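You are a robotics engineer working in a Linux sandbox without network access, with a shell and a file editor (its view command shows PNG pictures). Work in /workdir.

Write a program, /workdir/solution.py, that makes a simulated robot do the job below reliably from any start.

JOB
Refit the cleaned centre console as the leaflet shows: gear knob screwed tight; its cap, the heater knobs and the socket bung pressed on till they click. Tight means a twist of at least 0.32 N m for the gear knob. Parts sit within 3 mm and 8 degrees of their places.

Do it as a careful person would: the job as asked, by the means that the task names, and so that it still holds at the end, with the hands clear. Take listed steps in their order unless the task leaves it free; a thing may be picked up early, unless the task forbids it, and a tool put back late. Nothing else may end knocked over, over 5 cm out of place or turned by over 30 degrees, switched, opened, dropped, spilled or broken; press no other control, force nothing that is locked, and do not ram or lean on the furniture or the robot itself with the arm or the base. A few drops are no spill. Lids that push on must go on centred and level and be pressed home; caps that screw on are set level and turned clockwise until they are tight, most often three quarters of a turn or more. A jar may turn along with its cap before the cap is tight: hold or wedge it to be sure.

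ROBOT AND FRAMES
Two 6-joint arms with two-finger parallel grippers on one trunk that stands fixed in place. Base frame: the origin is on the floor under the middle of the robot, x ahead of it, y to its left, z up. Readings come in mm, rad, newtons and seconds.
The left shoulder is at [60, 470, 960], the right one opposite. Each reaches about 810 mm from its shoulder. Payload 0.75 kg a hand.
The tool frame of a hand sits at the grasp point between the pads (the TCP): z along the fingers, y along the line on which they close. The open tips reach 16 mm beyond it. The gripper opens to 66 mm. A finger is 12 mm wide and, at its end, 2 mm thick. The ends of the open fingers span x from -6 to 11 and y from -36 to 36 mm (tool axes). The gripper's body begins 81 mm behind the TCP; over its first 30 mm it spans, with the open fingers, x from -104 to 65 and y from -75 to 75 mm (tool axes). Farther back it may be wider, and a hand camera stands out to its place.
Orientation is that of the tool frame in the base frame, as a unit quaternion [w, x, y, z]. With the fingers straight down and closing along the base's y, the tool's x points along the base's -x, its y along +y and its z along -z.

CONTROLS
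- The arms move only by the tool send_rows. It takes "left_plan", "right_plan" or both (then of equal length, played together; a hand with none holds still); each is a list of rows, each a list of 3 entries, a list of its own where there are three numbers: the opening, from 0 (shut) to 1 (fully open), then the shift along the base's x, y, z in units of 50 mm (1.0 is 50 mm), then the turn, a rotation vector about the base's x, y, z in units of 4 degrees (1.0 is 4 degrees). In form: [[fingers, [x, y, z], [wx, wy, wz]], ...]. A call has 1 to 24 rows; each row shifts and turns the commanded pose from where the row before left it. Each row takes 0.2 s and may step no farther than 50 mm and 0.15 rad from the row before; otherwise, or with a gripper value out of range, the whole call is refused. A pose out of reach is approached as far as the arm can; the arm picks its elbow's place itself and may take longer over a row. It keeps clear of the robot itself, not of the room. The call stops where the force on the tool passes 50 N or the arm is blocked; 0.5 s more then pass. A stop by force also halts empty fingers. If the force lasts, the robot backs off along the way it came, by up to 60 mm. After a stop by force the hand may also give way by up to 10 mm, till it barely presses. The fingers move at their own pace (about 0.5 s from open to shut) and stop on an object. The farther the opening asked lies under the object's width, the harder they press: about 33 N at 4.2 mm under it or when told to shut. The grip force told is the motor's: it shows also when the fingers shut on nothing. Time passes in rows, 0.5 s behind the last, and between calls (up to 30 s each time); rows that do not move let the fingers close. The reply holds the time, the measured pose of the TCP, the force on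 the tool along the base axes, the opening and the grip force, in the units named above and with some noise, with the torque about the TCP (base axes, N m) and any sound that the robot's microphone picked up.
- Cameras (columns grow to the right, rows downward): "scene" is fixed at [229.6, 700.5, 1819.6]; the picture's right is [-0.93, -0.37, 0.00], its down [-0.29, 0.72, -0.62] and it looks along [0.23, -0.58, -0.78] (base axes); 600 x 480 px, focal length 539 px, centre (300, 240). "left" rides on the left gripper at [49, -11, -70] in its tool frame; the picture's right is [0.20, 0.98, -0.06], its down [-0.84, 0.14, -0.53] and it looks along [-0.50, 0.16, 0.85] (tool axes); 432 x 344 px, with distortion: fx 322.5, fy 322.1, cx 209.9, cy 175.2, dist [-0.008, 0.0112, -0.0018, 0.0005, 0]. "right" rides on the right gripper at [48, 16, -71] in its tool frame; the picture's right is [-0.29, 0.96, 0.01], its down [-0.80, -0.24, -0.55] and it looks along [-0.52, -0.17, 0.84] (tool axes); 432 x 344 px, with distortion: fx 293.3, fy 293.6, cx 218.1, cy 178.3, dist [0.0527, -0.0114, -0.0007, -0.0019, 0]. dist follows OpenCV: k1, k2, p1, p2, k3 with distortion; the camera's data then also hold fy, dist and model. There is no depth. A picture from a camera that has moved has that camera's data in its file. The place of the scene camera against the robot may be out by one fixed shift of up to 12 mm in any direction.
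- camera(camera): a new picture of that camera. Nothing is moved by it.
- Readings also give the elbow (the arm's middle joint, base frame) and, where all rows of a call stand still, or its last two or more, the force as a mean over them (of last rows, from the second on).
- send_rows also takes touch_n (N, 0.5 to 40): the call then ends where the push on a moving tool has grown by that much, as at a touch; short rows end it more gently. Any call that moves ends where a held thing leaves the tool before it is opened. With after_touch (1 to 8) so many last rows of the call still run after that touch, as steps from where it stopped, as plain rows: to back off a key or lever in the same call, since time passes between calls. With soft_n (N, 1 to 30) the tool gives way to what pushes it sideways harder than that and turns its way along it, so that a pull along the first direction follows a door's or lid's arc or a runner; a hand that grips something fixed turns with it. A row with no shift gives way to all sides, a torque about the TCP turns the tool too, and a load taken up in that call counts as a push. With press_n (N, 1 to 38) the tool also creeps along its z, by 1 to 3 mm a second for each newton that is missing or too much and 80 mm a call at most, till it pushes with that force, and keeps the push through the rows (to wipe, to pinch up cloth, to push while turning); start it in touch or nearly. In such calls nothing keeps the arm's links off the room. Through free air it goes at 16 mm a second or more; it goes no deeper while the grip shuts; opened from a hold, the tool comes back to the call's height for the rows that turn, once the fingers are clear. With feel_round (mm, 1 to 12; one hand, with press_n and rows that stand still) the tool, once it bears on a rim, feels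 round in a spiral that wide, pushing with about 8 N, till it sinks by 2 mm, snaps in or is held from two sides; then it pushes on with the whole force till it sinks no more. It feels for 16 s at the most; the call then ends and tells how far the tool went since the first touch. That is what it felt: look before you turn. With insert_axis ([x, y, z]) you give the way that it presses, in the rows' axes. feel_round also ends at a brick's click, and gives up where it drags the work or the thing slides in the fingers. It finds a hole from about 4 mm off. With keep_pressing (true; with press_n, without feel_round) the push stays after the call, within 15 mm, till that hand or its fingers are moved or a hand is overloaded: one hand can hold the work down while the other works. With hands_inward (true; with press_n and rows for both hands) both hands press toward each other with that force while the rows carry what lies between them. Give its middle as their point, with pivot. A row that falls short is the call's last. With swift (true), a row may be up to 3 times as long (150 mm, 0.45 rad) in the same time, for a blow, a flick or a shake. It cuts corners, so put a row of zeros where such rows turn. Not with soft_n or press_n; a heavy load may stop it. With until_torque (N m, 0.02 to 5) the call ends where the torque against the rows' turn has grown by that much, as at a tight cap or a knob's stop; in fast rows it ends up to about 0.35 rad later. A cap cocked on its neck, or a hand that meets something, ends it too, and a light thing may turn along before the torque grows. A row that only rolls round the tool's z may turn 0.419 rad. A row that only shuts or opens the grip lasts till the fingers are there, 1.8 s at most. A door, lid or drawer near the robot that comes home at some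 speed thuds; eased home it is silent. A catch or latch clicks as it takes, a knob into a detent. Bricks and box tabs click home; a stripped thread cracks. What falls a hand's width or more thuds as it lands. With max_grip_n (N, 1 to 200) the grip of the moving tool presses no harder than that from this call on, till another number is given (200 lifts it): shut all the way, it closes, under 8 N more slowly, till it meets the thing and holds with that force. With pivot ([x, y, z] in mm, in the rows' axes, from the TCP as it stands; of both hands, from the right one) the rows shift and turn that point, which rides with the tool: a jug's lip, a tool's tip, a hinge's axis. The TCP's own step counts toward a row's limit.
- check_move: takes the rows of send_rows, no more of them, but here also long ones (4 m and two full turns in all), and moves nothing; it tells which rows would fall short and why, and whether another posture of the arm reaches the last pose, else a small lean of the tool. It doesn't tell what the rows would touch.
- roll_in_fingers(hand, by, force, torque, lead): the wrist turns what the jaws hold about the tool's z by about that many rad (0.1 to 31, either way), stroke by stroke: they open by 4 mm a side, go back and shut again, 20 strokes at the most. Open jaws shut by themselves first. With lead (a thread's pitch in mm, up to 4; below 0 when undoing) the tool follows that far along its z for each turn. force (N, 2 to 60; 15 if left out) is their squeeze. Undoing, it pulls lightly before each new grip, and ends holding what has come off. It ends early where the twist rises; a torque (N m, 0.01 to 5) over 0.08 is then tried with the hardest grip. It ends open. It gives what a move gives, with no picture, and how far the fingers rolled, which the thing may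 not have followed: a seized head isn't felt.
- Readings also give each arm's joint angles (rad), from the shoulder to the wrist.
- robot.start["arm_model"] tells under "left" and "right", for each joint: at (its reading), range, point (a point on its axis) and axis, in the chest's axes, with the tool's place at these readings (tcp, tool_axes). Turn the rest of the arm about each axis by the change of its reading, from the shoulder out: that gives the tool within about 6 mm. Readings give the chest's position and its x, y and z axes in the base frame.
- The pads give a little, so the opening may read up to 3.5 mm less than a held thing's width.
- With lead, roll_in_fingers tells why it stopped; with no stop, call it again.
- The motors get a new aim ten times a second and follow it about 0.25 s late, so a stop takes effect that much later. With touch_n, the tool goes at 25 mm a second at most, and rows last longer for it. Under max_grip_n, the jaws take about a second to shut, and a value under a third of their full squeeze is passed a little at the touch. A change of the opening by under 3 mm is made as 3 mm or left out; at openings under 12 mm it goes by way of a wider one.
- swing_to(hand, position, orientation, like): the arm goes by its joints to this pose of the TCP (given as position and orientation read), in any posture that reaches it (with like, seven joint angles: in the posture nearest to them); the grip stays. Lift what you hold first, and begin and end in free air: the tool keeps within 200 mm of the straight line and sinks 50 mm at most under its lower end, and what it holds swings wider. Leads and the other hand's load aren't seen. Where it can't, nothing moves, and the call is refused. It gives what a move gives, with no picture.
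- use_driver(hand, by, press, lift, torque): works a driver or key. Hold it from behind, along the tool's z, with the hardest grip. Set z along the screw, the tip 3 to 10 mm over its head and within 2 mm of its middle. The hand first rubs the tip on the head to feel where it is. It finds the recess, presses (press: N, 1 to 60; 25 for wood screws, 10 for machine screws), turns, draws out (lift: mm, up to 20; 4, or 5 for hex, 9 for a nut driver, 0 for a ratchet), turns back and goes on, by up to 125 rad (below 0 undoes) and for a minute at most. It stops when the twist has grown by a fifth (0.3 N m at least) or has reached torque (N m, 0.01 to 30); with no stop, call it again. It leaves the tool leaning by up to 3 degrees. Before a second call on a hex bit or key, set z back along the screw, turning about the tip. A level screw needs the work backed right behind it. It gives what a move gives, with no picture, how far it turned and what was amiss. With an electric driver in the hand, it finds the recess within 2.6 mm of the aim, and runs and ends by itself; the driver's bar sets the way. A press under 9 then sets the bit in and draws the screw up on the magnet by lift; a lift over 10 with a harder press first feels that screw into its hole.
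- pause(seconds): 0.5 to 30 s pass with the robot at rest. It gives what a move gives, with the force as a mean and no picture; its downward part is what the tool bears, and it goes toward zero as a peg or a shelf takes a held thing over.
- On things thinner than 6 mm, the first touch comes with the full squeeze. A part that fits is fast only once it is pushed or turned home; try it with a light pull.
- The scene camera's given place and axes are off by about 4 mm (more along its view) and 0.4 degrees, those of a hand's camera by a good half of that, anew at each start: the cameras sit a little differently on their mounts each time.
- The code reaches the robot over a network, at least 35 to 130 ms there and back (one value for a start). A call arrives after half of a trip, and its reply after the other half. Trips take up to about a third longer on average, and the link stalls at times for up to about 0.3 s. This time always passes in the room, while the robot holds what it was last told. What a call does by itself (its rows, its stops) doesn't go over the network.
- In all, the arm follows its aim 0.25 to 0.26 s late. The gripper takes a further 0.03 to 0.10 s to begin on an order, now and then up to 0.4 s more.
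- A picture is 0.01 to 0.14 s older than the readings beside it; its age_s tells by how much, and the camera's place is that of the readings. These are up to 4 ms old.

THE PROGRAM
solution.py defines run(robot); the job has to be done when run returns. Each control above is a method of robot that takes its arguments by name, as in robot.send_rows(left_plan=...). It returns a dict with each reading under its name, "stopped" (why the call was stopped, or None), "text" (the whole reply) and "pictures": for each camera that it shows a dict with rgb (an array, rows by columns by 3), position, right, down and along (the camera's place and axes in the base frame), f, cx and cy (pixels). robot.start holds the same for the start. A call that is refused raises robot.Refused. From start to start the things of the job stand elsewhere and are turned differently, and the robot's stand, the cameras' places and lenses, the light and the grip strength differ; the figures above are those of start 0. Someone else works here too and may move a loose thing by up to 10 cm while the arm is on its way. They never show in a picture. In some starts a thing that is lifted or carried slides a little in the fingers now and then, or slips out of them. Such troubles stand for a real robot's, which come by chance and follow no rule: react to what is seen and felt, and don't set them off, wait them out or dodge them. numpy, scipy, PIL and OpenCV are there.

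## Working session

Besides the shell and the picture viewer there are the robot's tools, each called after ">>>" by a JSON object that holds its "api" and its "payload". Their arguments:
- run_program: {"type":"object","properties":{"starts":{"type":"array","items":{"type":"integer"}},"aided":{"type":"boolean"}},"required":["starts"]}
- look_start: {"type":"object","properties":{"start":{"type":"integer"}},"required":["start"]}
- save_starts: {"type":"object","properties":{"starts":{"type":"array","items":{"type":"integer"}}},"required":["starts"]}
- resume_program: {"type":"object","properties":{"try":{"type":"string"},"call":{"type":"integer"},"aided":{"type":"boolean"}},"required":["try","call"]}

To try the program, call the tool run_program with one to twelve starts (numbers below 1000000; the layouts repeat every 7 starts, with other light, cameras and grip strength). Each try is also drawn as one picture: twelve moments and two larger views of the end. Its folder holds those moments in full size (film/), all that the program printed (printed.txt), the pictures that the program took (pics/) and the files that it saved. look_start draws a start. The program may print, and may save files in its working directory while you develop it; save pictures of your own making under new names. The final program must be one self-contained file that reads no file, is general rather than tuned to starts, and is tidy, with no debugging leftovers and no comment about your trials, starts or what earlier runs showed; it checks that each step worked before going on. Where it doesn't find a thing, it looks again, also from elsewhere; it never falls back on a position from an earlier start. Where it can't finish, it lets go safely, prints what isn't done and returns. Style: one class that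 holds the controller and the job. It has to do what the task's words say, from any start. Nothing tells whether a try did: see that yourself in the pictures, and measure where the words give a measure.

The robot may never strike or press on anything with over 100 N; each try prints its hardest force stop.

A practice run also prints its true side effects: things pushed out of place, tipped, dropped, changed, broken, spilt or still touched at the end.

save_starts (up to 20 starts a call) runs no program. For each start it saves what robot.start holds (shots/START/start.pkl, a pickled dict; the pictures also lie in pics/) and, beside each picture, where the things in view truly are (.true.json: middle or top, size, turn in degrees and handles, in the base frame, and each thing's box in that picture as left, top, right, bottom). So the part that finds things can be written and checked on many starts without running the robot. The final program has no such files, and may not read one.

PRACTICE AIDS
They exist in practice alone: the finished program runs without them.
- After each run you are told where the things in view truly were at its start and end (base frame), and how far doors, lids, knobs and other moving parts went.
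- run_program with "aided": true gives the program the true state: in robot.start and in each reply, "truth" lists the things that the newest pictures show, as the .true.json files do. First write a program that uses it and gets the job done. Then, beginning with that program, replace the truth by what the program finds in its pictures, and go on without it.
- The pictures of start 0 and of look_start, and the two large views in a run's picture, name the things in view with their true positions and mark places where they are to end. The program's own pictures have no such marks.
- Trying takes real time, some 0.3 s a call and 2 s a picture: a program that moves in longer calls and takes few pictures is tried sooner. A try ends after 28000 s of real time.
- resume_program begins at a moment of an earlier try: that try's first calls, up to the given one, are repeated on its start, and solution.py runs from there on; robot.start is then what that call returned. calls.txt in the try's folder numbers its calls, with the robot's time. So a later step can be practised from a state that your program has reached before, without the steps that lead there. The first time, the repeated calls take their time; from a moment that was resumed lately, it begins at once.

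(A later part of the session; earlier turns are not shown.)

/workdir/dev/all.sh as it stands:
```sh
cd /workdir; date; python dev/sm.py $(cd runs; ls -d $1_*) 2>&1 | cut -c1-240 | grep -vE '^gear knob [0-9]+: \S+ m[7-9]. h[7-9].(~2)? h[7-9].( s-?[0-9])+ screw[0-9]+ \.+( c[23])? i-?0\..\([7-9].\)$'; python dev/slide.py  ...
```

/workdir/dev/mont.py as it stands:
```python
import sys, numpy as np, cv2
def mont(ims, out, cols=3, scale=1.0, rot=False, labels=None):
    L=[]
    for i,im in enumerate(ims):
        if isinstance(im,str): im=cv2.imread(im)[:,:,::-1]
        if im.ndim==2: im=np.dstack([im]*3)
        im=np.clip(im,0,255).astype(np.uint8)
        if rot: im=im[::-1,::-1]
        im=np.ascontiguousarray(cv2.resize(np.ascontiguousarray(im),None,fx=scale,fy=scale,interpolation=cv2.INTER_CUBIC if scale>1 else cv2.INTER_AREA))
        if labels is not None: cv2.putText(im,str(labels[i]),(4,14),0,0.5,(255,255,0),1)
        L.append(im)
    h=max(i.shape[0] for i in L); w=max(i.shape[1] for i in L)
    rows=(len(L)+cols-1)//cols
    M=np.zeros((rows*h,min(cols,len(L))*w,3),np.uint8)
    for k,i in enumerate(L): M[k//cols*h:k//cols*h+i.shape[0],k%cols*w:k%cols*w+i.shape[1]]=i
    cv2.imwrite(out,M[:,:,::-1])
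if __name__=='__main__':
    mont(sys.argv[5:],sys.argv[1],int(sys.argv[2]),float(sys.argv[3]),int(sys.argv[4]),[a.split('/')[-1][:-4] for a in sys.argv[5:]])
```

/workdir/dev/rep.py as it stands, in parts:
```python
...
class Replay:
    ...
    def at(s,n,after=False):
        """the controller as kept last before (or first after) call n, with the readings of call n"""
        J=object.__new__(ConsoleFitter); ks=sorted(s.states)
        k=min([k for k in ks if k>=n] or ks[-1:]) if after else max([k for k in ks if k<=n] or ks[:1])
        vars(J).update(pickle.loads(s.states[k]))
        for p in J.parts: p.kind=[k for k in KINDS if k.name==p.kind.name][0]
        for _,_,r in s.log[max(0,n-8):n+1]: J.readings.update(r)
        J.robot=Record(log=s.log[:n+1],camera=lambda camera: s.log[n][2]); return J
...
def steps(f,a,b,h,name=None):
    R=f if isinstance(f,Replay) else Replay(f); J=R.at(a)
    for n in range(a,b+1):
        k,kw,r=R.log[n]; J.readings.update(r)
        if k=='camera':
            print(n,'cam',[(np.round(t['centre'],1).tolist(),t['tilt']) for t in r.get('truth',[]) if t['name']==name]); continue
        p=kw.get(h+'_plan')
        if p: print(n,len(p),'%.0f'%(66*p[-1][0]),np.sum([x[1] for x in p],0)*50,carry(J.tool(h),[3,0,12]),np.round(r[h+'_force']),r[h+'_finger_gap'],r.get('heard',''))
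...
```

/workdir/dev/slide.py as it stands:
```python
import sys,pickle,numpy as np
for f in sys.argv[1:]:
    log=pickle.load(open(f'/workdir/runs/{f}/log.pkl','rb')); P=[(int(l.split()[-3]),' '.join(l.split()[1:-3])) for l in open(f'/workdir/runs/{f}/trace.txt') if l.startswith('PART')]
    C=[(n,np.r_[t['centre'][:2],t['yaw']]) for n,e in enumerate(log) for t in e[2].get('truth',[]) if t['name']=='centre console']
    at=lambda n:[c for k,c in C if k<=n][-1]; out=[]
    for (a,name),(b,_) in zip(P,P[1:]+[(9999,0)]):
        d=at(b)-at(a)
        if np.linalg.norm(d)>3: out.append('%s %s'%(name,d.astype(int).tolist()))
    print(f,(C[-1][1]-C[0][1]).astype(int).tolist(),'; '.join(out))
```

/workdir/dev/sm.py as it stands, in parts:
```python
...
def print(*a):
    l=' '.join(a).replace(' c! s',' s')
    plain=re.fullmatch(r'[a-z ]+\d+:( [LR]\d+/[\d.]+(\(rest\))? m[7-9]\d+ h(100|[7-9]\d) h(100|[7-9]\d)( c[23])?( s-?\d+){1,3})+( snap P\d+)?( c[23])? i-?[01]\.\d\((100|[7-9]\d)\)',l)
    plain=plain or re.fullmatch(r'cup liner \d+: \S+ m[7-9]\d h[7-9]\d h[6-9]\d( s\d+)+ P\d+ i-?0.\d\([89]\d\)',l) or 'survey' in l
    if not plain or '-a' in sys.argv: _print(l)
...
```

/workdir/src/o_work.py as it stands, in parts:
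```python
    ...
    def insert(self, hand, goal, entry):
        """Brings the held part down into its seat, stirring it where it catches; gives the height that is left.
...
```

>>> {"api": "run_program", "payload": {"starts": [150,161,162,163,164,165,166,167,168,169,170,171], "aided": true}}

```text
start 150: the program ran to its end; ended at 1704 s after 1300 calls; force stops 0; side effects: none; picture: runs/051_start150/film.png
truly, at the start (base frame, mm): centre console middle [522.0, -181.0, 791.0], turned -97.0 degrees; red switch middle [495.0, 214.0, 748.0], turned -105.0 degrees; blue switch middle [420.0, 96.0, 748.0], turned -105.0 degrees; green switch middle [418.0, 150.0, 748.0], turned -90.0 degrees; orange switch middle [513.0, 101.0, 748.0], turned -92.0 degrees; yellow switch middle [481.0, 318.0, 748.0], turned -94.0 degrees; white switch middle [617.0, 313.0, 748.0], turned -129.0 degrees; cup liner middle [369.0, -329.0, 758.0], turned -71.0 degrees; cup liner middle [361.0, -418.0, 758.0], turned -81.0 degrees; coin holder middle [512.0, -556.0, 749.0], turned -101.0 degrees; gear gaiter middle [470.0, -457.0, 761.0], turned -87.0 degrees; gaiter collar middle [740.0, 256.0, 740.0], turned -99.0 degrees; gear knob middle [625.0, -442.0, 757.0], turned -112.0 degrees; knob cap middle [726.0, -423.0, 742.0], turned -79.0 degrees; heater knob middle [550.0, 194.0, 745.0], turned -93.0 degrees; heater knob middle [550.0, 248.0, 745.0], turned -77.0 degrees
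truly, at the end (base frame, mm): centre console middle [506.0, -176.0, 791.0], turned -101.0 degrees; red switch middle [488.0, -64.0, 777.0], turned -101.0 degrees; blue switch middle [527.0, -72.0, 777.0], turned -101.0 degrees; green switch middle [566.0, -80.0, 777.0], turned -101.0 degrees; orange switch middle [460.0, -207.0, 777.0], turned -101.0 degrees; yellow switch middle [498.0, -215.0, 777.0], turned -101.0 degrees; cup liner middle [452.0, -266.0, 767.0], turned -75.0 degrees; cup liner middle [522.0, -280.0, 767.0], turned -70.0 degrees; coin holder middle [475.0, -334.0, 776.0], turned -101.0 degrees; gear gaiter middle [513.0, -143.0, 798.0], turned -101.0 degrees; gaiter collar middle [513.0, -143.0, 828.0], turned -104.0 degrees; gear knob middle [513.0, -143.0, 855.0], turned 151.0 degrees; knob cap middle [513.0, -143.0, 878.0], turned -38.0 degrees; heater knob middle [584.0, -29.0, 788.0], turned -158.0 degrees; heater knob middle [491.0, -10.0, 788.0], turned -171.0 degrees; socket bung middle [537.0, -20.0, 777.0], turned -132.0 degrees
real 1923s

start 161: the program ran to its end; ended at 1605 s after 1209 calls; force stops 0; side effects: none; picture: runs/051_start161/film.png
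truly, at the start (base frame, mm): centre console middle [547.0, -70.0, 805.0], turned -80.0 degrees; red switch middle [545.0, 271.0, 755.0], turned -105.0 degrees; blue switch middle [446.0, 196.0, 755.0], turned -82.0 degrees; yellow switch middle [451.0, 373.0, 755.0], turned -102.0 degrees; orange switch middle [515.0, 212.0, 755.0], turned -132.0 degrees; green switch middle [519.0, 332.0, 755.0], turned -91.0 degrees; white switch middle [487.0, 259.0, 755.0], turned -85.0 degrees; cup liner middle [488.0, -359.0, 767.0], turned -78.0 degrees; cup liner middle [411.0, -478.0, 767.0], turned -82.0 degrees; coin holder middle [538.0, -497.0, 757.0], turned -74.0 degrees; gear gaiter middle [605.0, -371.0, 771.0], turned -100.0 degrees; gaiter collar middle [746.0, 319.0, 747.0], turned -89.0 degrees; gear knob middle [731.0, -341.0, 766.0], turned -93.0 degrees; knob cap middle [705.0, -502.0, 749.0], turned -100.0 degrees; heater knob middle [642.0, 216.0, 752.0], turned -97.0 degrees; heater knob middle [620.0, 314.0, 752.0], turned -83.0 degrees
truly, at the end (base frame, mm): centre console middle [547.0, -70.0, 805.0], turned -80.0 degrees; red switch middle [483.0, 41.0, 789.0], turned -80.0 degrees; blue switch middle [527.0, 48.0, 789.0], turned -80.0 degrees; yellow switch middle [571.0, 56.0, 789.0], turned -80.0 degrees; orange switch middle [511.0, -122.0, 789.0], turned -80.0 degrees; green switch middle [555.0, -115.0, 789.0], turned -80.0 degrees; white switch middle [599.0, -107.0, 789.0], turned -80.0 degrees; cup liner middle [607.0, -174.0, 777.0], turned 13.0 degrees; cup liner middle [527.0, -189.0, 777.0], turned -52.0 degrees; coin holder middle [579.0, -251.0, 788.0], turned -80.0 degrees; gear gaiter middle [541.0, -33.0, 813.0], turned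 -80.0 degrees; gaiter collar middle [541.0, -34.0, 847.0], turned -119.0 degrees; gear knob middle [541.0, -33.0, 877.0], turned -176.0 degrees; knob cap middle [541.0, -33.0, 904.0], turned -55.0 degrees; heater knob middle [570.0, 117.0, 801.0], turned -112.0 degrees; heater knob middle [463.0, 99.0, 801.0], turned -113.0 degrees
real 1886s

start 162: the program ran to its end; ended at 1398 s after 1107 calls; force stops 0; side effects: none; picture: runs/051_start162/film.png
truly, at the start (base frame, mm): centre console middle [504.0, -127.0, 789.0], turned -76.0 degrees; red switch middle [351.0, 226.0, 743.0], turned -100.0 degrees; blue switch middle [277.0, 12.0, 743.0], turned -88.0 degrees; yellow switch middle [360.0, 342.0, 743.0], turned -91.0 degrees; orange switch middle [253.0, 59.0, 743.0], turned -126.0 degrees; green switch middle [316.0, 84.0, 743.0], turned -124.0 degrees; white switch middle [307.0, 281.0, 743.0], turned -97.0 degrees; cup liner middle [373.0, -375.0, 754.0], turned -84.0 degrees; cup liner middle [423.0, -473.0, 754.0], turned -51.0 degrees; coin holder middle [608.0, -531.0, 744.0], turned -64.0 degrees; gear gaiter middle [548.0, -406.0, 757.0], turned -70.0 degrees; gaiter collar middle [599.0, 325.0, 735.0], turned -51.0 degrees; gear knob middle [723.0, -258.0, 753.0], turned -103.0 degrees; knob cap middle [722.0, -393.0, 738.0], turned -93.0 degrees; heater knob middle [429.0, 133.0, 740.0], turned -87.0 degrees; heater knob middle [446.0, 207.0, 740.0], turned -114.0 degrees
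truly, at the end (base frame, mm): centre console middle [499.0, -124.0, 789.0], turned -77.0 degrees; red switch middle [434.0, -26.0, 774.0], turned -77.0 degrees; blue switch middle [475.0, -16.0, 774.0], turned -77.0 degrees; yellow switch middle [515.0, -8.0, 774.0], turned -77.0 degrees; orange switch middle [468.0, -173.0, 774.0], turned -77.0 degrees; green switch middle [508.0, -164.0, 774.0], turned -77.0 degrees; white switch middle [549.0, -155.0, 774.0], turned -77.0 degrees; cup liner middle [558.0, -217.0, 763.0], turned -85.0 degrees; cup liner middle [486.0, -233.0, 763.0], turned -22.0 degrees; coin holder middle [537.0, -286.0, 773.0], turned -77.0 degrees; gear gaiter middle [492.0, -90.0, 795.0], turned -77.0 degrees; gaiter collar middle [492.0, -91.0, 827.0], turned -3.0 degrees; gear knob middle [491.0, -91.0, 854.0], turned 39.0 degrees; knob cap middle [491.0, -91.0, 879.0], turned -63.0 degrees; heater knob middle [414.0, 26.0, 785.0], turned -88.0 degrees; heater knob middle [510.0, 48.0, 785.0], turned -175.0 degrees
real 1736s

start 163: the program ran to its end; ended at 1502 s after 1143 calls; force stops 0; side effects: none; picture: runs/051_start163/film.png
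truly, at the start (base frame, mm): centre console middle [584.0, -61.0, 803.0], turned -88.0 degrees; red switch middle [415.0, 225.0, 755.0], turned -100.0 degrees; blue switch middle [364.0, 31.0, 755.0], turned -50.0 degrees; white switch middle [478.0, 332.0, 755.0], turned -52.0 degrees; orange switch middle [317.0, 90.0, 755.0], turned -109.0 degrees; yellow switch middle [420.0, 319.0, 755.0], turned -87.0 degrees; green switch middle [309.0, 242.0, 755.0], turned -79.0 degrees; cup liner middle [477.0, -387.0, 766.0], turned -85.0 degrees; cup liner middle [543.0, -533.0, 766.0], turned -80.0 degrees; coin holder middle [662.0, -495.0, 756.0], turned -74.0 degrees; gear gaiter middle [602.0, -405.0, 769.0], turned -73.0 degrees; gaiter collar middle [681.0, 296.0, 746.0], turned -103.0 degrees; gear knob middle [743.0, -304.0, 765.0], turned -68.0 degrees; knob cap middle [673.0, -346.0, 749.0], turned -90.0 degrees; heater knob middle [557.0, 239.0, 751.0], turned -44.0 degrees; heater knob middle [475.0, 240.0, 751.0], turned -80.0 degrees
truly, at the end (base frame, mm): centre console middle [581.0, -59.0, 803.0], turned -87.0 degrees; red switch middle [530.0, 56.0, 787.0], turned -87.0 degrees; blue switch middle [575.0, 59.0, 787.0], turned -87.0 degrees; white switch middle [619.0, 61.0, 787.0], turned -87.0 degrees; orange switch middle [540.0, -106.0, 787.0], turned -87.0 degrees; yellow switch middle [584.0, -103.0, 787.0], turned -87.0 degrees; green switch middle [628.0, -101.0, 787.0], turned -86.0 degrees; cup liner middle [628.0, -168.0, 776.0], turned 7.0 degrees; cup liner middle [547.0, -173.0, 776.0], turned -33.0 degrees; coin holder middle [593.0, -238.0, 786.0], turned -87.0 degrees; gear gaiter middle [580.0, -22.0, 811.0], turned -87.0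 degrees; gaiter collar middle [580.0, -22.0, 844.0], turned -90.0 degrees; gear knob middle [579.0, -22.0, 874.0], turned -171.0 degrees; knob cap middle [579.0, -22.0, 901.0], turned -104.0 degrees; heater knob middle [624.0, 121.0, 799.0], turned 17.0 degrees; heater knob middle [518.0, 115.0, 799.0], turned -94.0 degrees
real 1868s

start 164: the program ran to its end; ended at 2018 s after 1396 calls; force stops 0; side effects: none; picture: runs/051_start164/film.png
truly, at the start (base frame, mm): centre console middle [522.0, -181.0, 791.0], turned -97.0 degrees; red switch middle [495.0, 214.0, 748.0], turned -105.0 degrees; blue switch middle [420.0, 96.0, 748.0], turned -105.0 degrees; green switch middle [418.0, 150.0, 748.0], turned -90.0 degrees; orange switch middle [513.0, 101.0, 748.0], turned -92.0 degrees; yellow switch middle [481.0, 318.0, 748.0], turned -94.0 degrees; white switch middle [617.0, 313.0, 748.0], turned -129.0 degrees; cup liner middle [369.0, -329.0, 758.0], turned -71.0 degrees; cup liner middle [361.0, -418.0, 758.0], turned -81.0 degrees; coin holder middle [512.0, -556.0, 749.0], turned -101.0 degrees; gear gaiter middle [470.0, -457.0, 761.0], turned -87.0 degrees; gaiter collar middle [740.0, 256.0, 740.0], turned -99.0 degrees; gear knob middle [625.0, -442.0, 757.0], turned -112.0 degrees; knob cap middle [726.0, -423.0, 742.0], turned -79.0 degrees; heater knob middle [550.0, 194.0, 745.0], turned -93.0 degrees; heater knob middle [550.0, 248.0, 745.0], turned -77.0 degrees
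truly, at the end (base frame, mm): centre console middle [517.0, -184.0, 791.0], turned -97.0 degrees; red switch middle [492.0, -74.0, 777.0], turned -97.0 degrees; blue switch middle [531.0, -79.0, 777.0], turned -97.0 degrees; green switch middle [570.0, -84.0, 777.0], turned -98.0 degrees; orange switch middle [473.0, -218.0, 777.0], turned -97.0 degrees; yellow switch middle [512.0, -224.0, 777.0], turned -98.0 degrees; white switch middle [551.0, -229.0, 777.0], turned -98.0 degrees; cup liner middle [469.0, -278.0, 767.0], turned -71.0 degrees; cup liner middle [540.0, -288.0, 767.0], turned -67.0 degrees; coin holder middle [497.0, -343.0, 776.0], turned -98.0 degrees; gear gaiter middle [522.0, -151.0, 798.0], turned -98.0 degrees; gaiter collar middle [522.0, -152.0, 828.0], turned -100.0 degrees; gear knob middle [522.0, -152.0, 855.0], turned 154.0 degrees; knob cap middle [522.0, -152.0, 878.0], turned -35.0 degrees; heater knob middle [585.0, -33.0, 788.0], turned -169.0 degrees; heater knob middle [491.0, -20.0, 788.0], turned -167.0 degrees
real 2081s

start 165: the program ran to its end; ended at 1490 s after 1200 calls; force stops 0; side effects: none; picture: runs/051_start165/film.png
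truly, at the start (base frame, mm): centre console middle [521.0, -13.0, 800.0], turned -101.0 degrees; red switch middle [483.0, 301.0, 755.0], turned -80.0 degrees; blue switch middle [365.0, 231.0, 755.0], turned -118.0 degrees; green switch middle [384.0, 312.0, 755.0], turned -123.0 degrees; orange switch middle [415.0, 217.0, 755.0], turned -96.0 degrees; white switch middle [503.0, 344.0, 755.0], turned -81.0 degrees; yellow switch middle [414.0, 414.0, 755.0], turned -79.0 degrees; cup liner middle [493.0, -314.0, 766.0], turned -74.0 degrees; cup liner middle [506.0, -438.0, 766.0], turned -46.0 degrees; coin holder middle [619.0, -435.0, 756.0], turned -90.0 degrees; gear gaiter middle [587.0, -311.0, 769.0], turned -81.0 degrees; gaiter collar middle [647.0, 392.0, 747.0], turned -94.0 degrees; gear knob middle [686.0, -283.0, 765.0], turned -115.0 degrees; knob cap middle [675.0, -363.0, 750.0], turned -101.0 degrees; heater knob middle [678.0, 161.0, 752.0], turned -48.0 degrees; heater knob middle [586.0, 262.0, 752.0], turned -66.0 degrees
truly, at the end (base frame, mm): centre console middle [524.0, -14.0, 800.0], turned -102.0 degrees; red switch middle [507.0, 100.0, 785.0], turned -102.0 degrees; blue switch middle [546.0, 92.0, 785.0], turned -102.0 degrees; green switch middle [586.0, 83.0, 785.0], turned -102.0 degrees; orange switch middle [476.0, -46.0, 785.0], turned -102.0 degrees; white switch middle [515.0, -54.0, 785.0], turned -102.0 degrees; yellow switch middle [555.0, -62.0, 785.0], turned -102.0 degrees; cup liner middle [466.0, -106.0, 774.0], turned -60.0 degrees; cup liner middle [538.0, -121.0, 775.0], turned -18.0 degrees; coin holder middle [489.0, -174.0, 784.0], turned -102.0 degrees; gear gaiter middle [531.0, 20.0, 806.0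], turned -102.0 degrees; gaiter collar middle [531.0, 19.0, 837.0], turned -95.0 degrees; gear knob middle [531.0, 19.0, 864.0], turned 58.0 degrees; knob cap middle [531.0, 19.0, 889.0], turned -102.0 degrees; heater knob middle [605.0, 135.0, 796.0], turned -93.0 degrees; heater knob middle [511.0, 155.0, 796.0], turned -82.0 degrees
real 1844s

start 166: the program ran to its end; ended at 1435 s after 1123 calls; force stops 0; side effects: none; picture: runs/051_start166/film.png
truly, at the start (base frame, mm): centre console middle [497.0, -20.0, 805.0], turned -91.0 degrees; red switch middle [423.0, 317.0, 761.0], turned -93.0 degrees; blue switch middle [360.0, 195.0, 761.0], turned -85.0 degrees; green switch middle [377.0, 373.0, 761.0], turned -73.0 degrees; orange switch middle [449.0, 256.0, 761.0], turned -83.0 degrees; white switch middle [461.0, 412.0, 761.0], turned -102.0 degrees; yellow switch middle [384.0, 453.0, 761.0], turned -110.0 degrees; cup liner middle [435.0, -297.0, 771.0], turned -97.0 degrees; cup liner middle [437.0, -403.0, 771.0], turned -79.0 degrees; coin holder middle [589.0, -416.0, 762.0], turned -103.0 degrees; gear gaiter middle [558.0, -323.0, 774.0], turned -76.0 degrees; gaiter collar middle [618.0, 451.0, 753.0], turned -57.0 degrees; gear knob middle [665.0, -291.0, 770.0], turned -88.0 degrees; knob cap middle [733.0, -366.0, 755.0], turned -99.0 degrees; heater knob middle [541.0, 326.0, 758.0], turned -88.0 degrees; heater knob middle [541.0, 407.0, 758.0], turned -66.0 degrees
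truly, at the end (base frame, mm): centre console middle [494.0, -22.0, 805.0], turned -92.0 degrees; red switch middle [458.0, 88.0, 791.0], turned -92.0 degrees; blue switch middle [499.0, 86.0, 791.0], turned -92.0 degrees; green switch middle [539.0, 84.0, 791.0], turned -92.0 degrees; orange switch middle [452.0, -61.0, 791.0], turned -92.0 degrees; white switch middle [493.0, -62.0, 791.0], turned -92.0 degrees; yellow switch middle [533.0, -64.0, 791.0], turned -92.0 degrees; cup liner middle [453.0, -123.0, 781.0], turned -82.0 degrees; cup liner middle [526.0, -126.0, 780.0], turned -51.0 degrees; coin holder middle [488.0, -186.0, 790.0], turned -92.0 degrees; gear gaiter middle [496.0, 12.0, 812.0], turned -92.0 degrees; gaiter collar middle [495.0, 12.0, 843.0], turned -150.0 degrees; gear knob middle [495.0, 12.0, 870.0], turned -119.0 degrees; knob cap middle [495.0, 12.0, 895.0], turned -53.0 degrees; heater knob middle [452.0, 143.0, 802.0], turned -105.0 degrees; heater knob middle [549.0, 139.0, 802.0], turned -97.0 degrees
real 1683s

start 167: the program ran to its end; ended at 1608 s after 1255 calls; force stops 0; side effects: none; picture: runs/051_start167/film.png
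truly, at the start (base frame, mm): centre console middle [533.0, -30.0, 785.0], turned -69.0 degrees; red switch middle [468.0, 206.0, 742.0], turned -73.0 degrees; blue switch middle [380.0, 196.0, 742.0], turned -72.0 degrees; green switch middle [403.0, 279.0, 742.0], turned -90.0 degrees; orange switch middle [320.0, 217.0, 742.0], turned -73.0 degrees; white switch middle [280.0, 336.0, 742.0], turned -113.0 degrees; yellow switch middle [332.0, 343.0, 742.0], turned -44.0 degrees; cup liner middle [410.0, -238.0, 753.0], turned -56.0 degrees; cup liner middle [479.0, -333.0, 753.0], turned -49.0 degrees; coin holder middle [572.0, -411.0, 743.0], turned -46.0 degrees; gear gaiter middle [572.0, -288.0, 755.0], turned -58.0 degrees; gaiter collar middle [668.0, 382.0, 735.0], turned -70.0 degrees; gear knob middle [675.0, -252.0, 752.0], turned -99.0 degrees; knob cap middle [744.0, -391.0, 737.0], turned -107.0 degrees; heater knob middle [523.0, 309.0, 740.0], turned -83.0 degrees; heater knob middle [570.0, 346.0, 740.0], turned -102.0 degrees
truly, at the end (base frame, mm): centre console middle [531.0, -22.0, 785.0], turned -66.0 degrees; red switch middle [453.0, 58.0, 771.0], turned -66.0 degrees; blue switch middle [488.0, 74.0, 771.0], turned -66.0 degrees; green switch middle [523.0, 90.0, 771.0], turned -66.0 degrees; orange switch middle [512.0, -73.0, 771.0], turned -66.0 degrees; white switch middle [547.0, -57.0, 771.0], turned -66.0 degrees; yellow switch middle [582.0, -42.0, 771.0], turned -66.0 degrees; cup liner middle [603.0, -97.0, 762.0], turned -129.0 degrees; cup liner middle [538.0, -126.0, 761.0], turned -31.0 degrees; coin holder middle [597.0, -166.0, 770.0], turned -66.0 degrees; gear gaiter middle [518.0, 8.0, 792.0], turned -66.0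 degrees; gaiter collar middle [518.0, 8.0, 822.0], turned -81.0 degrees; gear knob middle [517.0, 8.0, 848.0], turned 76.0 degrees; knob cap middle [517.0, 8.0, 871.0], turned -59.0 degrees; heater knob middle [424.0, 102.0, 782.0], turned -95.0 degrees; heater knob middle [509.0, 140.0, 782.0], turned -113.0 degrees
real 2017s

start 168: the program ran to its end; ended at 1466 s after 1157 calls; force stops 0; side effects: none; picture: runs/051_start168/film.png
truly, at the start (base frame, mm): centre console middle [547.0, -70.0, 805.0], turned -80.0 degrees; red switch middle [545.0, 271.0, 755.0], turned -105.0 degrees; blue switch middle [446.0, 196.0, 755.0], turned -82.0 degrees; yellow switch middle [451.0, 373.0, 755.0], turned -102.0 degrees; orange switch middle [515.0, 212.0, 755.0], turned -132.0 degrees; green switch middle [519.0, 332.0, 755.0], turned -91.0 degrees; white switch middle [487.0, 259.0, 755.0], turned -85.0 degrees; cup liner middle [488.0, -359.0, 767.0], turned -78.0 degrees; cup liner middle [411.0, -478.0, 767.0], turned -82.0 degrees; coin holder middle [538.0, -497.0, 757.0], turned -74.0 degrees; gear gaiter middle [605.0, -371.0, 771.0], turned -100.0 degrees; gaiter collar middle [746.0, 319.0, 747.0], turned -89.0 degrees; gear knob middle [731.0, -341.0, 766.0], turned -93.0 degrees; knob cap middle [705.0, -502.0, 749.0], turned -100.0 degrees; heater knob middle [642.0, 216.0, 752.0], turned -97.0 degrees; heater knob middle [620.0, 314.0, 752.0], turned -83.0 degrees
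truly, at the end (base frame, mm): centre console middle [544.0, -72.0, 805.0], turned -81.0 degrees; red switch middle [480.0, 40.0, 789.0], turned -81.0 degrees; blue switch middle [524.0, 47.0, 789.0], turned -81.0 degrees; yellow switch middle [569.0, 54.0, 789.0], turned -81.0 degrees; orange switch middle [507.0, -123.0, 789.0], turned -81.0 degrees; green switch middle [551.0, -116.0, 789.0], turned -81.0 degrees; white switch middle [595.0, -109.0, 789.0], turned -81.0 degrees; cup liner middle [602.0, -177.0, 777.0], turned 13.0 degrees; cup liner middle [522.0, -190.0, 777.0], turned -52.0 degrees; coin holder middle [574.0, -251.0, 788.0], turned -81.0 degrees; gear gaiter middle [538.0, -34.0, 813.0], turned -81.0 degrees; gaiter collar middle [538.0, -35.0, 847.0], turned -119.0 degrees; gear knob middle [538.0, -35.0, 877.0], turned -175.0 degrees; knob cap middle [538.0, -35.0, 904.0], turned -56.0 degrees; heater knob middle [568.0, 116.0, 801.0], turned -113.0 degrees; heater knob middle [461.0, 98.0, 801.0], turned -114.0 degrees
real 1778s

start 169: the program ran to its end; ended at 1321 s after 1005 calls; force stops 0; side effects: none; picture: runs/051_start169/film.png
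truly, at the start (base frame, mm): centre console middle [504.0, -127.0, 789.0], turned -76.0 degrees; red switch middle [351.0, 226.0, 743.0], turned -100.0 degrees; blue switch middle [277.0, 12.0, 743.0], turned -88.0 degrees; yellow switch middle [360.0, 342.0, 743.0], turned -91.0 degrees; orange switch middle [253.0, 59.0, 743.0], turned -126.0 degrees; green switch middle [316.0, 84.0, 743.0], turned -124.0 degrees; white switch middle [307.0, 281.0, 743.0], turned -97.0 degrees; cup liner middle [373.0, -375.0, 754.0], turned -84.0 degrees; cup liner middle [423.0, -473.0, 754.0], turned -51.0 degrees; coin holder middle [608.0, -531.0, 744.0], turned -64.0 degrees; gear gaiter middle [548.0, -406.0, 757.0], turned -70.0 degrees; gaiter collar middle [599.0, 325.0, 735.0], turned -51.0 degrees; gear knob middle [723.0, -258.0, 753.0], turned -103.0 degrees; knob cap middle [722.0, -393.0, 738.0], turned -93.0 degrees; heater knob middle [429.0, 133.0, 740.0], turned -87.0 degrees; heater knob middle [446.0, 207.0, 740.0], turned -114.0 degrees
truly, at the end (base frame, mm): centre console middle [509.0, -128.0, 789.0], turned -76.0 degrees; red switch middle [443.0, -31.0, 774.0], turned -76.0 degrees; orange switch middle [479.0, -178.0, 774.0], turned -76.0 degrees; green switch middle [519.0, -168.0, 774.0], turned -76.0 degrees; white switch middle [559.0, -158.0, 774.0], turned -76.0 degrees; cup liner middle [570.0, -220.0, 763.0], turned -85.0 degrees; cup liner middle [497.0, -237.0, 764.0], turned -21.0 degrees; coin holder middle [549.0, -290.0, 773.0], turned -76.0 degrees; gear gaiter middle [501.0, -95.0, 795.0], turned -76.0 degrees; gaiter collar middle [501.0, -95.0, 827.0], turned -6.0 degrees; gear knob middle [501.0, -95.0, 854.0], turned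 39.0 degrees; knob cap middle [501.0, -95.0, 879.0], turned -62.0 degrees; heater knob middle [422.0, 21.0, 785.0], turned -87.0 degrees; heater knob middle [518.0, 44.0, 785.0], turned -159.0 degrees; socket bung middle [470.0, 33.0, 774.0], turned -72.0 degrees
real 1613s

start 170: the program ran to its end; ended at 1646 s after 1344 calls; force stops 0; side effects: none; picture: runs/051_start170/film.png
truly, at the start (base frame, mm): centre console middle [584.0, -61.0, 803.0], turned -88.0 degrees; red switch middle [415.0, 225.0, 755.0], turned -100.0 degrees; blue switch middle [364.0, 31.0, 755.0], turned -50.0 degrees; white switch middle [478.0, 332.0, 755.0], turned -52.0 degrees; orange switch middle [317.0, 90.0, 755.0], turned -109.0 degrees; yellow switch middle [420.0, 319.0, 755.0], turned -87.0 degrees; green switch middle [309.0, 242.0, 755.0], turned -79.0 degrees; cup liner middle [477.0, -387.0, 766.0], turned -85.0 degrees; cup liner middle [543.0, -533.0, 766.0], turned -80.0 degrees; coin holder middle [662.0, -495.0, 756.0], turned -74.0 degrees; gear gaiter middle [602.0, -405.0, 769.0], turned -73.0 degrees; gaiter collar middle [681.0, 296.0, 746.0], turned -103.0 degrees; gear knob middle [743.0, -304.0, 765.0], turned -68.0 degrees; knob cap middle [673.0, -346.0, 749.0], turned -90.0 degrees; heater knob middle [557.0, 239.0, 751.0], turned -44.0 degrees; heater knob middle [475.0, 240.0, 751.0], turned -80.0 degrees
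truly, at the end (base frame, mm): centre console middle [586.0, -63.0, 803.0], turned -88.0 degrees; red switch middle [538.0, 54.0, 787.0], turned -88.0 degrees; blue switch middle [582.0, 56.0, 787.0], turned -88.0 degrees; white switch middle [626.0, 57.0, 787.0], turned -88.0 degrees; orange switch middle [543.0, -108.0, 787.0], turned -88.0 degrees; yellow switch middle [587.0, -107.0, 787.0], turned -88.0 degrees; green switch middle [631.0, -106.0, 787.0], turned -88.0 degrees; cup liner middle [630.0, -173.0, 776.0], turned 6.0 degrees; cup liner middle [549.0, -176.0, 776.0], turned -36.0 degrees; coin holder middle [592.0, -242.0, 786.0], turned -88.0 degrees; gear gaiter middle [585.0, -25.0, 811.0], turned -88.0 degrees; gaiter collar middle [585.0, -26.0, 844.0], turned -88.0 degrees; gear knob middle [585.0, -26.0, 874.0], turned -129.0 degrees; knob cap middle [585.0, -26.0, 901.0], turned -108.0 degrees; heater knob middle [633.0, 116.0, 799.0], turned 16.0 degrees; heater knob middle [528.0, 113.0, 799.0], turned -95.0 degrees
real 1904s

start 171: the program ran to its end; ended at 1709 s after 1299 calls; force stops 0; side effects: none; picture: runs/051_start171/film.png
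truly, at the start (base frame, mm): centre console middle [522.0, -181.0, 791.0], turned -97.0 degrees; red switch middle [495.0, 214.0, 748.0], turned -105.0 degrees; blue switch middle [420.0, 96.0, 748.0], turned -105.0 degrees; green switch middle [418.0, 150.0, 748.0], turned -90.0 degrees; orange switch middle [513.0, 101.0, 748.0], turned -92.0 degrees; yellow switch middle [481.0, 318.0, 748.0], turned -94.0 degrees; white switch middle [617.0, 313.0, 748.0], turned -129.0 degrees; cup liner middle [369.0, -329.0, 758.0], turned -71.0 degrees; cup liner middle [361.0, -418.0, 758.0], turned -81.0 degrees; coin holder middle [512.0, -556.0, 749.0], turned -101.0 degrees; gear gaiter middle [470.0, -457.0, 761.0], turned -87.0 degrees; gaiter collar middle [740.0, 256.0, 740.0], turned -99.0 degrees; gear knob middle [625.0, -442.0, 757.0], turned -112.0 degrees; knob cap middle [726.0, -423.0, 742.0], turned -79.0 degrees; heater knob middle [550.0, 194.0, 745.0], turned -93.0 degrees; heater knob middle [550.0, 248.0, 745.0], turned -77.0 degrees
truly, at the end (base frame, mm): centre console middle [513.0, -179.0, 791.0], turned -97.0 degrees; red switch middle [487.0, -69.0, 777.0], turned -97.0 degrees; blue switch middle [526.0, -74.0, 777.0], turned -97.0 degrees; green switch middle [565.0, -79.0, 777.0], turned -97.0 degrees; orange switch middle [469.0, -213.0, 777.0], turned -97.0 degrees; yellow switch middle [508.0, -218.0, 777.0], turned -97.0 degrees; white switch middle [547.0, -223.0, 777.0], turned -97.0 degrees; cup liner middle [465.0, -273.0, 767.0], turned -71.0 degrees; cup liner middle [537.0, -282.0, 767.0], turned -67.0 degrees; coin holder middle [494.0, -339.0, 776.0], turned -98.0 degrees; gear gaiter middle [517.0, -146.0, 798.0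], turned -97.0 degrees; gaiter collar middle [517.0, -146.0, 828.0], turned -99.0 degrees; gear knob middle [517.0, -146.0, 855.0], turned 155.0 degrees; knob cap middle [517.0, -146.0, 878.0], turned -49.0 degrees; heater knob middle [486.0, -15.0, 788.0], turned -153.0 degrees; heater knob middle [580.0, -27.0, 788.0], turned -150.0 degrees
real 1881s
```

```bash
cd /workdir && bash dev/all.sh 051; echo; for d in runs/051_*; do echo ${d##*start} $(grep ' turn ' $d/trace.txt | tail -1 | cut -c10-200); done; rm -f runs/0[0-2]*/log.pkl runs/03[1-4]*/log.pkl; df -h . | tail -1
```

```text
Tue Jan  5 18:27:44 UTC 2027
== 051_start150
green switch 87: L0/0.2(rest) m92 h96 h96 s-0 R28/2.8 m28!129 SEARCH129 R28/2.9 m84 h97 h92 s0 i0.5(93)
gear knob 968: R8/0.3 m90 h86 h80 s-1. screw998 .................... i-0.2(76)
== 051_start161
blue switch 111: L20/2.2 m28!113 SEARCH113 L24/2.9 m91 h91 h94 s11 s1 i0.5(98)
collar 745: L36/5.1 m96 h86 h91 s-0 i0.5(68)
gear knob 783: R32/1.9 m92 h84 h80 s-0. screw819 ............................. i-0.2(91)
knob cap 1173: R24/3.2 m98 h89 h86 snap s0 P13 i0.7(95)
== 051_start162
white switch 180: L0/0.5(rest) m97 h97 h98~3 s0 R8/1.2 m88!226 SEARCH226 R8/1.2 m88!236 SEARCH236 R8/1.2 m89 h97 h92 s1 i0.8(100)
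orange switch 307: R8/2.1 m91 h98 h88 s2 P41 i0.0(90)
socket bung 352: L8/1.0 m90 h83 h89 s17 s15 h92 s17 s14 s11 snap P24 i-0.2(96)
gear knob 712: R40/3.4 m87 h74 h71 s5 s-0. h69 c5 i9.3(90)@750 R12/0.3 m85. screw772 .................... i-0.0(86)
== 051_start163
yellow switch 261: L0/0.3(rest) m20!265 SEARCH265 L0/0.3(rest) m89 h95 h95 s-0 R20/2.0 m87 h92 h91 s13 s1 i0.6(99)
collar 668: L44/5.6 m82 h82 h82~3 s26 s16 s1 i-0.2(73)
gear knob 713: R36/2.8 m86 h77 h72 s-1. screw741 .............................. i-0.1(80)
knob cap 1089: R32/4.9 m87 h82 h69 s2 snap P12 i0.5(93)
== 051_start164
green switch 87: L0/0.3(rest) m80 h97 h95 s-1 R28/2.7 m81!131 SEARCH131 R28/2.7 m78!143 SEARCH143 R28/2.7 m81!155 SEARCH155 R28/2.7 m85!167 SEARCH167 R28/2.7 m86!179 SEARCH179 R28/2.7 m84!191 SEARCH191 R28/2.7 m84!203 SEARCH203 R28/2.7 m79!
heater knob 674: L0/0.8(rest) m91 h95~2 h94 s-0 R32/4.2 m92 h83 h85 s11 s4 snap P31 i0.5(94)
heater knob 769: L20/2.2 m94 h97 h92 s2 snap P30 c6 i0.4(95)
collar 981: L40/5.8(rest) m92 h80 h75 s-0 R8/2.1 m92 h83 h83 s0 i0.4(69)
gear knob 1052: R8/0.3 m82 h74 h77 s-1. screw1085 .................... i-0.2(78)
== 051_start165
blue switch 124: L12/1.9 m99 h98 h99 s16 s14 h98 s0 i0.4(97)
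collar 717: L24/3.8 m99 h97 h93 c4 s-0 i0.3(69)
gear knob 754: R36/2.4 m93 h84 h74 s3 s-1. h74~4 s3. screw807 ............................... c3 i-0.3(78)
== 051_start166
white switch 279: L0/0.3(rest) m89 h94 h92~3 s2 R12/1.4 m87 h94 h94 s0 i0.9(99)
gear knob 791: R24/1.4 m93 h90 h92 s-2. screw827 ................... i0.7(91)
== 051_start167
white switch 259: L0/0.5(rest) m90 h99 h98 s1 R16/1.7 m91 h95 h84 s0 c4 i0.5(99)
cup liner 532: R24/3.2 m10!536 SEARCH536 R24/3.2 m90 h87 h78 s31 P39 i2.0(84)/t4 P36 i1.1(69)
gaiter 713: R28/2.1 m93 h88 h87 s5 h79 s9 h78 s5 s-0 i-0.2(87)
gear knob 823: R28/1.6 m91 h83 h90 s-1. h92 c8 i9.0(86)@859 L28/1.4 m88 R28/1.5 m89. screw902 ........................... i0.2(87)
== 051_start168
white switch 209: L0/0.3(rest) m22!211 SEARCH211 L0/0.3(rest) m86 h92 h91 s1 R24/2.1 m98 h91 h82 s1 i0.4(100)
cup liner 603: R0/1.3 m90 h88 h66 s-0 i0.2(94)
collar 705: L36/5.0 m86 h75 h73 s0 i0.7(66)
gear knob 741: R32/1.9 m85 h74 h75 s-0. screw771 ............................ i0.2(81)
== 051_start169
white switch 192: L0/0.5(rest) m04!194 SEARCH194 L0/0.5(rest) m98 h97 h98 s0 R8/1.2 m98 h97 h93 s12 s1 i0.8(100)
green switch 269: R12/1.7 m94 h99~2 h99 s1 i0.0(95)
gear knob 661: R40/3.9 m87 h30 h76 s4 s-1. screw691 ..................... i0.0(83)
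knob cap 966: R28/3.4 m95 h96 h84 s4 snap s1 P14 i1.1(92)
== 051_start170
white switch 84: L46/5.4 m89 h91~3 h89 s0 i0.6(97)
heater knob 437: L24/2.7 m95 h66 h94 s13 s11 s2 snap P31 c3 i0.6(95)
collar 688: L44/5.9 m35!691 SEARCH691 L44/5.9 m88 h81 h79 s26 s10 h80/t4 s8 s0 i0.4(71)
gear knob 747: R40/3.0 m68 h30 <763 5 (right): the held thing left the tool; the commanded None> SEARCH766 R144/23.0(rest) m95/t180 h42/t180 h73/t91 s0 R60/6.1(rest) m62/t69 R90/18.9(rest) m56/t69 R96/19.0(rest) m62/t69 h39~37/t70 h78~9/t81
knob cap 1291: R32/5.3 m95 R32/5.4 m87 h80 h70 s5 s6 s3 snap P22 i0.7(89)
== 051_start171
green switch 85: L0/0.2(rest) m81 h98 h96 s-1 R28/2.7 m90!123 SEARCH123 R28/2.7 m92!133 SEARCH133 R28/2.7 m92 h95 h93 c2 s12 s0 i0.2(97)
blue switch 181: L0/0.2(rest) m18!185 SEARCH185 L0/0.3(rest) m81 h100 h99 s-0 R20/1.9 m93 h99 h93 s0 c3 i0.6(96)
cup liner 748: R0/1.3 m74 h81~4 h63 s30 P15 i0.4(94)
gaiter 817: R8/0.5 m83 h94 h92 s4 h82~4 s0 i-0.1(83)
gear knob 951: R8/0.3 m82 h80 h71 s-1. screw982 .................... i-0.2(75)
051_start150 [-16, 5, -4] gear knob [-20, 3, -4]
051_start162 [-5, 3, -1] gear knob [-6, 4, 0]
051_start163 [-3, 2, 1] gear knob [-4, 2, 1]
051_start164 [-5, -3, 0] heater knob [3, -4, -1]; gear knob [-10, -2, 0]
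051_start165 [3, -1, -1] gear knob [-4, -2, 0]
051_start166 [-3, -2, -1] gear knob [-3, -2, -1]
051_start167 [-2, 8, 3] gear knob [-9, 4, 1]
051_start168 [-3, -2, -1] gear knob [-4, -2, -1]
051_start171 [-9, 2, 0] gear knob [-13, -2, 1]
150: 4 0 77 ; 161: 4 0 87 ; 162: 4 0 91 ; 163: 4 0 79 ; 164: 4 0 91 ; 165: 4 0 79 ; 166: 4 0 84 ; 167: 4 0 87 ; 168: 4 0 77 ; 169: 4 0 84 ; 170: 4 0 105 ; 171: 4 0 87 ; 
150 1259 -33 [ 0.4 -17.4 57.5] [ 0. -2. 17.] [17, 54, 77] 39.7
161 1167 -33 [-0.3 -1.8 56.8] [14. 10. 12.] [22, 75, 87] 45.2
162 1051 -118 [-0. -2.3 54.9] [8. 4. 9.] [17, 9, 12, 16, 16, 23, 52, 52, 62, 91] 39.4
163 1085 -15 [-1.3 -4.5 57.9] [14. 7. 3.] [79] 44.9
164 1353 -28 [ 4.2 -9.9 57.6] [-14. -11. 6.] [35, 91] 39.7
165 1143 -54 [ 3.2 -1.1 55.4] [ 2. -3. 15.] [12, 15, 50, 64, 79] 39.7
166 1072 -49 [ 2.6 -2.7 58.4] [16. 14. 10.] [14, 15, 51, 84] 41.0
167 1203 -75 [-2.5 -0.8 58.2] [ -9. -15. 7.] [15, 14, 10, 23, 87] 39.2
168 1109 -29 [ 1.4 -4. 58.4] [15. 8. 4.] [21, 77] 46.0
169 960 -38 [ 1.2 1. 58.1] [ -9. -10. 18.] [15, 41, 63, 84] 41.8
170 1285 -40 [ 1.3 -1. 58.6] [17. 12. 12.] [16, 44, 71, 105] 44.4
171 1255 -23 [ 3.9 -13.3 57.6] [6. 3. 8.] [41, 62, 87] 39.9
/dev/vda        252G   47G   35G  58% /
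```

```bash
cd /workdir && python - <<'E'
import sys,re; sys.path.insert(0,'dev')
from rep import *
for s in (162,165,167,150,168):
    R=Replay('051_start%d'%s)
    n=int([l for l in R.trace if l.startswith('    turn')][0].split()[1])
    print('==',s); steps(R,n,n+(9 if s in(162,165,167) else 4),'right','centre console')
    del R
E
sed -n '/PART green switch/,/PART blue/p' runs/051_start164/trace.txt | grep -v cand | cut -c1-170 | sed -n '10,22p;$p'; python - <<'E'
import sys,re; sys.path.insert(0,'/workdir/dev')
from rep import *
R=Replay('051_start164'); steps(R,118,131,'right','green switch'); print(R.at(131).scale)
R=Replay('051_start162'); steps(R,214,226,'right','white switch'); print(R.at(226).scale)
E
```

```text
== 162
743 2 0 [-1.11  0.15  1.13] [505.72 -88.09 862.82] [-10. -16.   3.] 41.7 
744 1 0 [ 3.16  1.56 33.83] [503.53 -86.27 866.38] [-14. -21. -13.] 41.7 
745 9 0 [ 4.59 -5.61  1.38] [502.71 -82.01 862.56] [ 13.  18. -16.] 41.7 
746 cam [([501.0, -124.0, 789.0], 0)]
747 3 56 [0. 0. 0.] [509.   -81.91 885.49] [ 6.  8. -2.] 56.8 
748 4 56 [-31.15  10.17  20.57] [482.45 -75.75 905.93] [ 9. 12. -2.] 56.8 
749 5 66 [-15.33   2.86  -8.49] [465.36 -73.86 897.41] [ 9. 11. -1.] 65.6 
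750 cam [([501.0, -124.0, 789.0], 0)]
751 18 66 [ 20.56 -25.58  -9.7 ] [482.87 -95.94 908.07] [1. 2. 4.] 65.6 
752 cam [([501.0, -124.0, 789.0], 0)]
== 165
788 1 0 [0.47 0.02 1.24] [544.74  29.58 874.22] [ -9. -14.   4.] 40.9 
789 1 0 [ 3.29  4.06 42.62] [543.46  30.05 882.24] [11. 13. -5.] 40.9 
790 7 0 [ 2.07 -4.84  4.29] [544.15  30.31 890.93] [ 9. 10. -4.] 40.9 
791 cam [([528.0, -12.0, 800.0], 0)]
792 2 0 [-8.66  3.92 -8.6 ] [541.89  31.79 886.25] [15. 17. -3.] 40.9 
793 1 0 [ 0.45 -0.34 -2.88] [542.25  32.12 885.85] [14. 16. -3.] 40.9 
794 1 0 [ 0.21 -0.61 -2.92] [541.38  31.53 882.87] [13. 14. -3.] 40.9 
795 1 0 [ 0.72 -0.19 -1.16] [542.8   30.35 880.88] [14. 15. -2.] 40.9 
796 1 0 [-0.27  0.48  0.12] [542.97  30.32 880.89] [13. 13. -4.] 40.9 
797 1 0 [-0.39  0.48  0.04] [542.24  30.72 879.64] [15. 16. -4.] 40.9 
== 167
851 3 0 [0.   0.85 1.27] [530.45   4.12 857.76] [-10. -15.   6.] 39.5 
852 1 0 [ 3.55  3.71 41.07] [527.33   4.19 861.07] [-18. -24. -12.] 39.5 
853 11 0 [ 3.93 -6.06  6.13] [520.25   8.01 857.97] [  2.   4. -12.] 39.5 
854 cam [([532.0, -23.0, 785.0], 0)]
855 3 54 [0. 0. 0.] [527.76   8.26 877.37] [-2. -1. -5.] 54.5 
856 2 54 [-11.78   0.89 -31.62] [524.23   7.89 871.66] [2. 1. 3.] 54.5 
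857 3 54 [-12.18 -13.33  43.2 ] [510.68  -6.03 895.6 ] [14. 15.  0.] 54.5 
858 3 66 [ -5.46 -13.98   0.05] [500.12 -16.48 896.05] [13. 14. -0.] 65.5 
859 cam [([533.0, -23.0, 785.0], 0)]
860 24 66 [-178.36 -559.88  100.  ] [ 315.26 -560.82 1020.13] [ 8. -1.  3.] 65.5 
== 150
997 3 0 [-0.18 -0.42  0.44] [ 530.85 -146.67  861.13] [-12. -11.   5.] 40.3 
998 1 0 [ 3.34  1.65 32.95] [ 529.89 -147.03  861.49] [ -1.  -2. -12.] 40.3 
999 3 0 [ -2.46  -6.04 -32.72] [ 528.39 -147.24  861.09] [-4. -2.  9.] 40.3 
1000 1 0 [0.83 0.99 9.31] [ 528.76 -147.22  861.39] [-15. -11.  -2.] 40.3 
1001 3 66 [0. 0. 0.] [ 528.   -147.37  861.35] [-13. -10.  -2.] 66.0 
== 168
770 1 0 [ 0.02 -0.04  0.4 ] [546.06 -30.94 886.4 ] [-12. -14.   4.] 45.8 
771 1 0 [ 2.34  2.93 39.46] [541.61 -32.87 886.63] [-17. -20. -15.] 46.0 
772 1 0 [ -6.89  -4.95 -38.48] [541.8  -33.42 886.44] [-4. -7.  3.] 45.8 
773 1 0 [ 2.93  1.77 13.43] [541.88 -33.49 886.34] [11. 12.  3.] 45.8 
774 3 66 [0. 0. 0.] [541.88 -33.49 886.34] [ 2.  2. -0.] 65.8 
  route 126 right lean 28 cost 2.7 entry 13.2 [572.9 -80.3 764.2] 0.1s
    measure 131 False [0. 0. 0. 0. 0. 0.] 0.81 0.55 0.61 0.51 0.52 0.56 seen 1.00 TRUE-est [-2.7  1.4  0.6] tilt 0
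  SEARCH 131 [400.   30.  734.9]
  found 138 [399.2  31.1 734.3] tilt 0 TRUE-est [-1.8  0.3  1.2] tilt 0
  route 138 right lean 28 cost 2.7 entry 13.2 [572.9 -80.3 764.2] 0.0s
    measure 143 False [0. 0. 0. 0. 0. 0.] 0.78 0.55 0.59 0.53 0.51 0.50 seen 1.00 TRUE-est [-1.8  0.3  1.2] tilt 0
  SEARCH 143 [399.2  31.1 734.3]
  found 150 [399.   31.7 734.8] tilt 0 TRUE-est [-1.7 -0.3  0.7] tilt 0
  route 150 right lean 28 cost 2.7 entry 13.2 [572.9 -80.3 764.2] 0.0s
    measure 155 False [0. 0. 0. 0. 0. 0.] 0.81 0.55 0.62 0.50 0.50 0.49 seen 1.00 TRUE-est [-1.7 -0.3  0.7] tilt 0
  SEARCH 155 [399.   31.7 734.8]
  found 162 [399.2  31.1 734.3] tilt 0 TRUE-est [-1.9  0.3  1.2] tilt 0
  route 162 right lean 28 cost 2.7 entry 13.2 [572.9 -80.3 764.2] 0.0s
PART blue switch 255 clock 540.4
129 24 66 [ 125.95  512.61 -181.25] [426.34 -52.36 833.05] [ -7. -10.   2.] 65.9 
130 6 66 [-61.58  76.87 -36.9 ] [368.44  23.43 794.23] [ -5. -10.   2.] 65.9 
131 cam [([400.0, 33.0, 748.0], 0)]
0.9460216121765521
224 24 66 [  57.4   509.36 -192.08] [345.46 -54.13 819.78] [ -6. -10.   1.] 65.5 
225 5 66 [-42.93  43.3  -25.31] [305.3  -11.29 795.18] [-3. -9.  2.] 65.5 
226 cam [([318.0, -9.0, 743.0], 0)]
0.9831489952327666
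```

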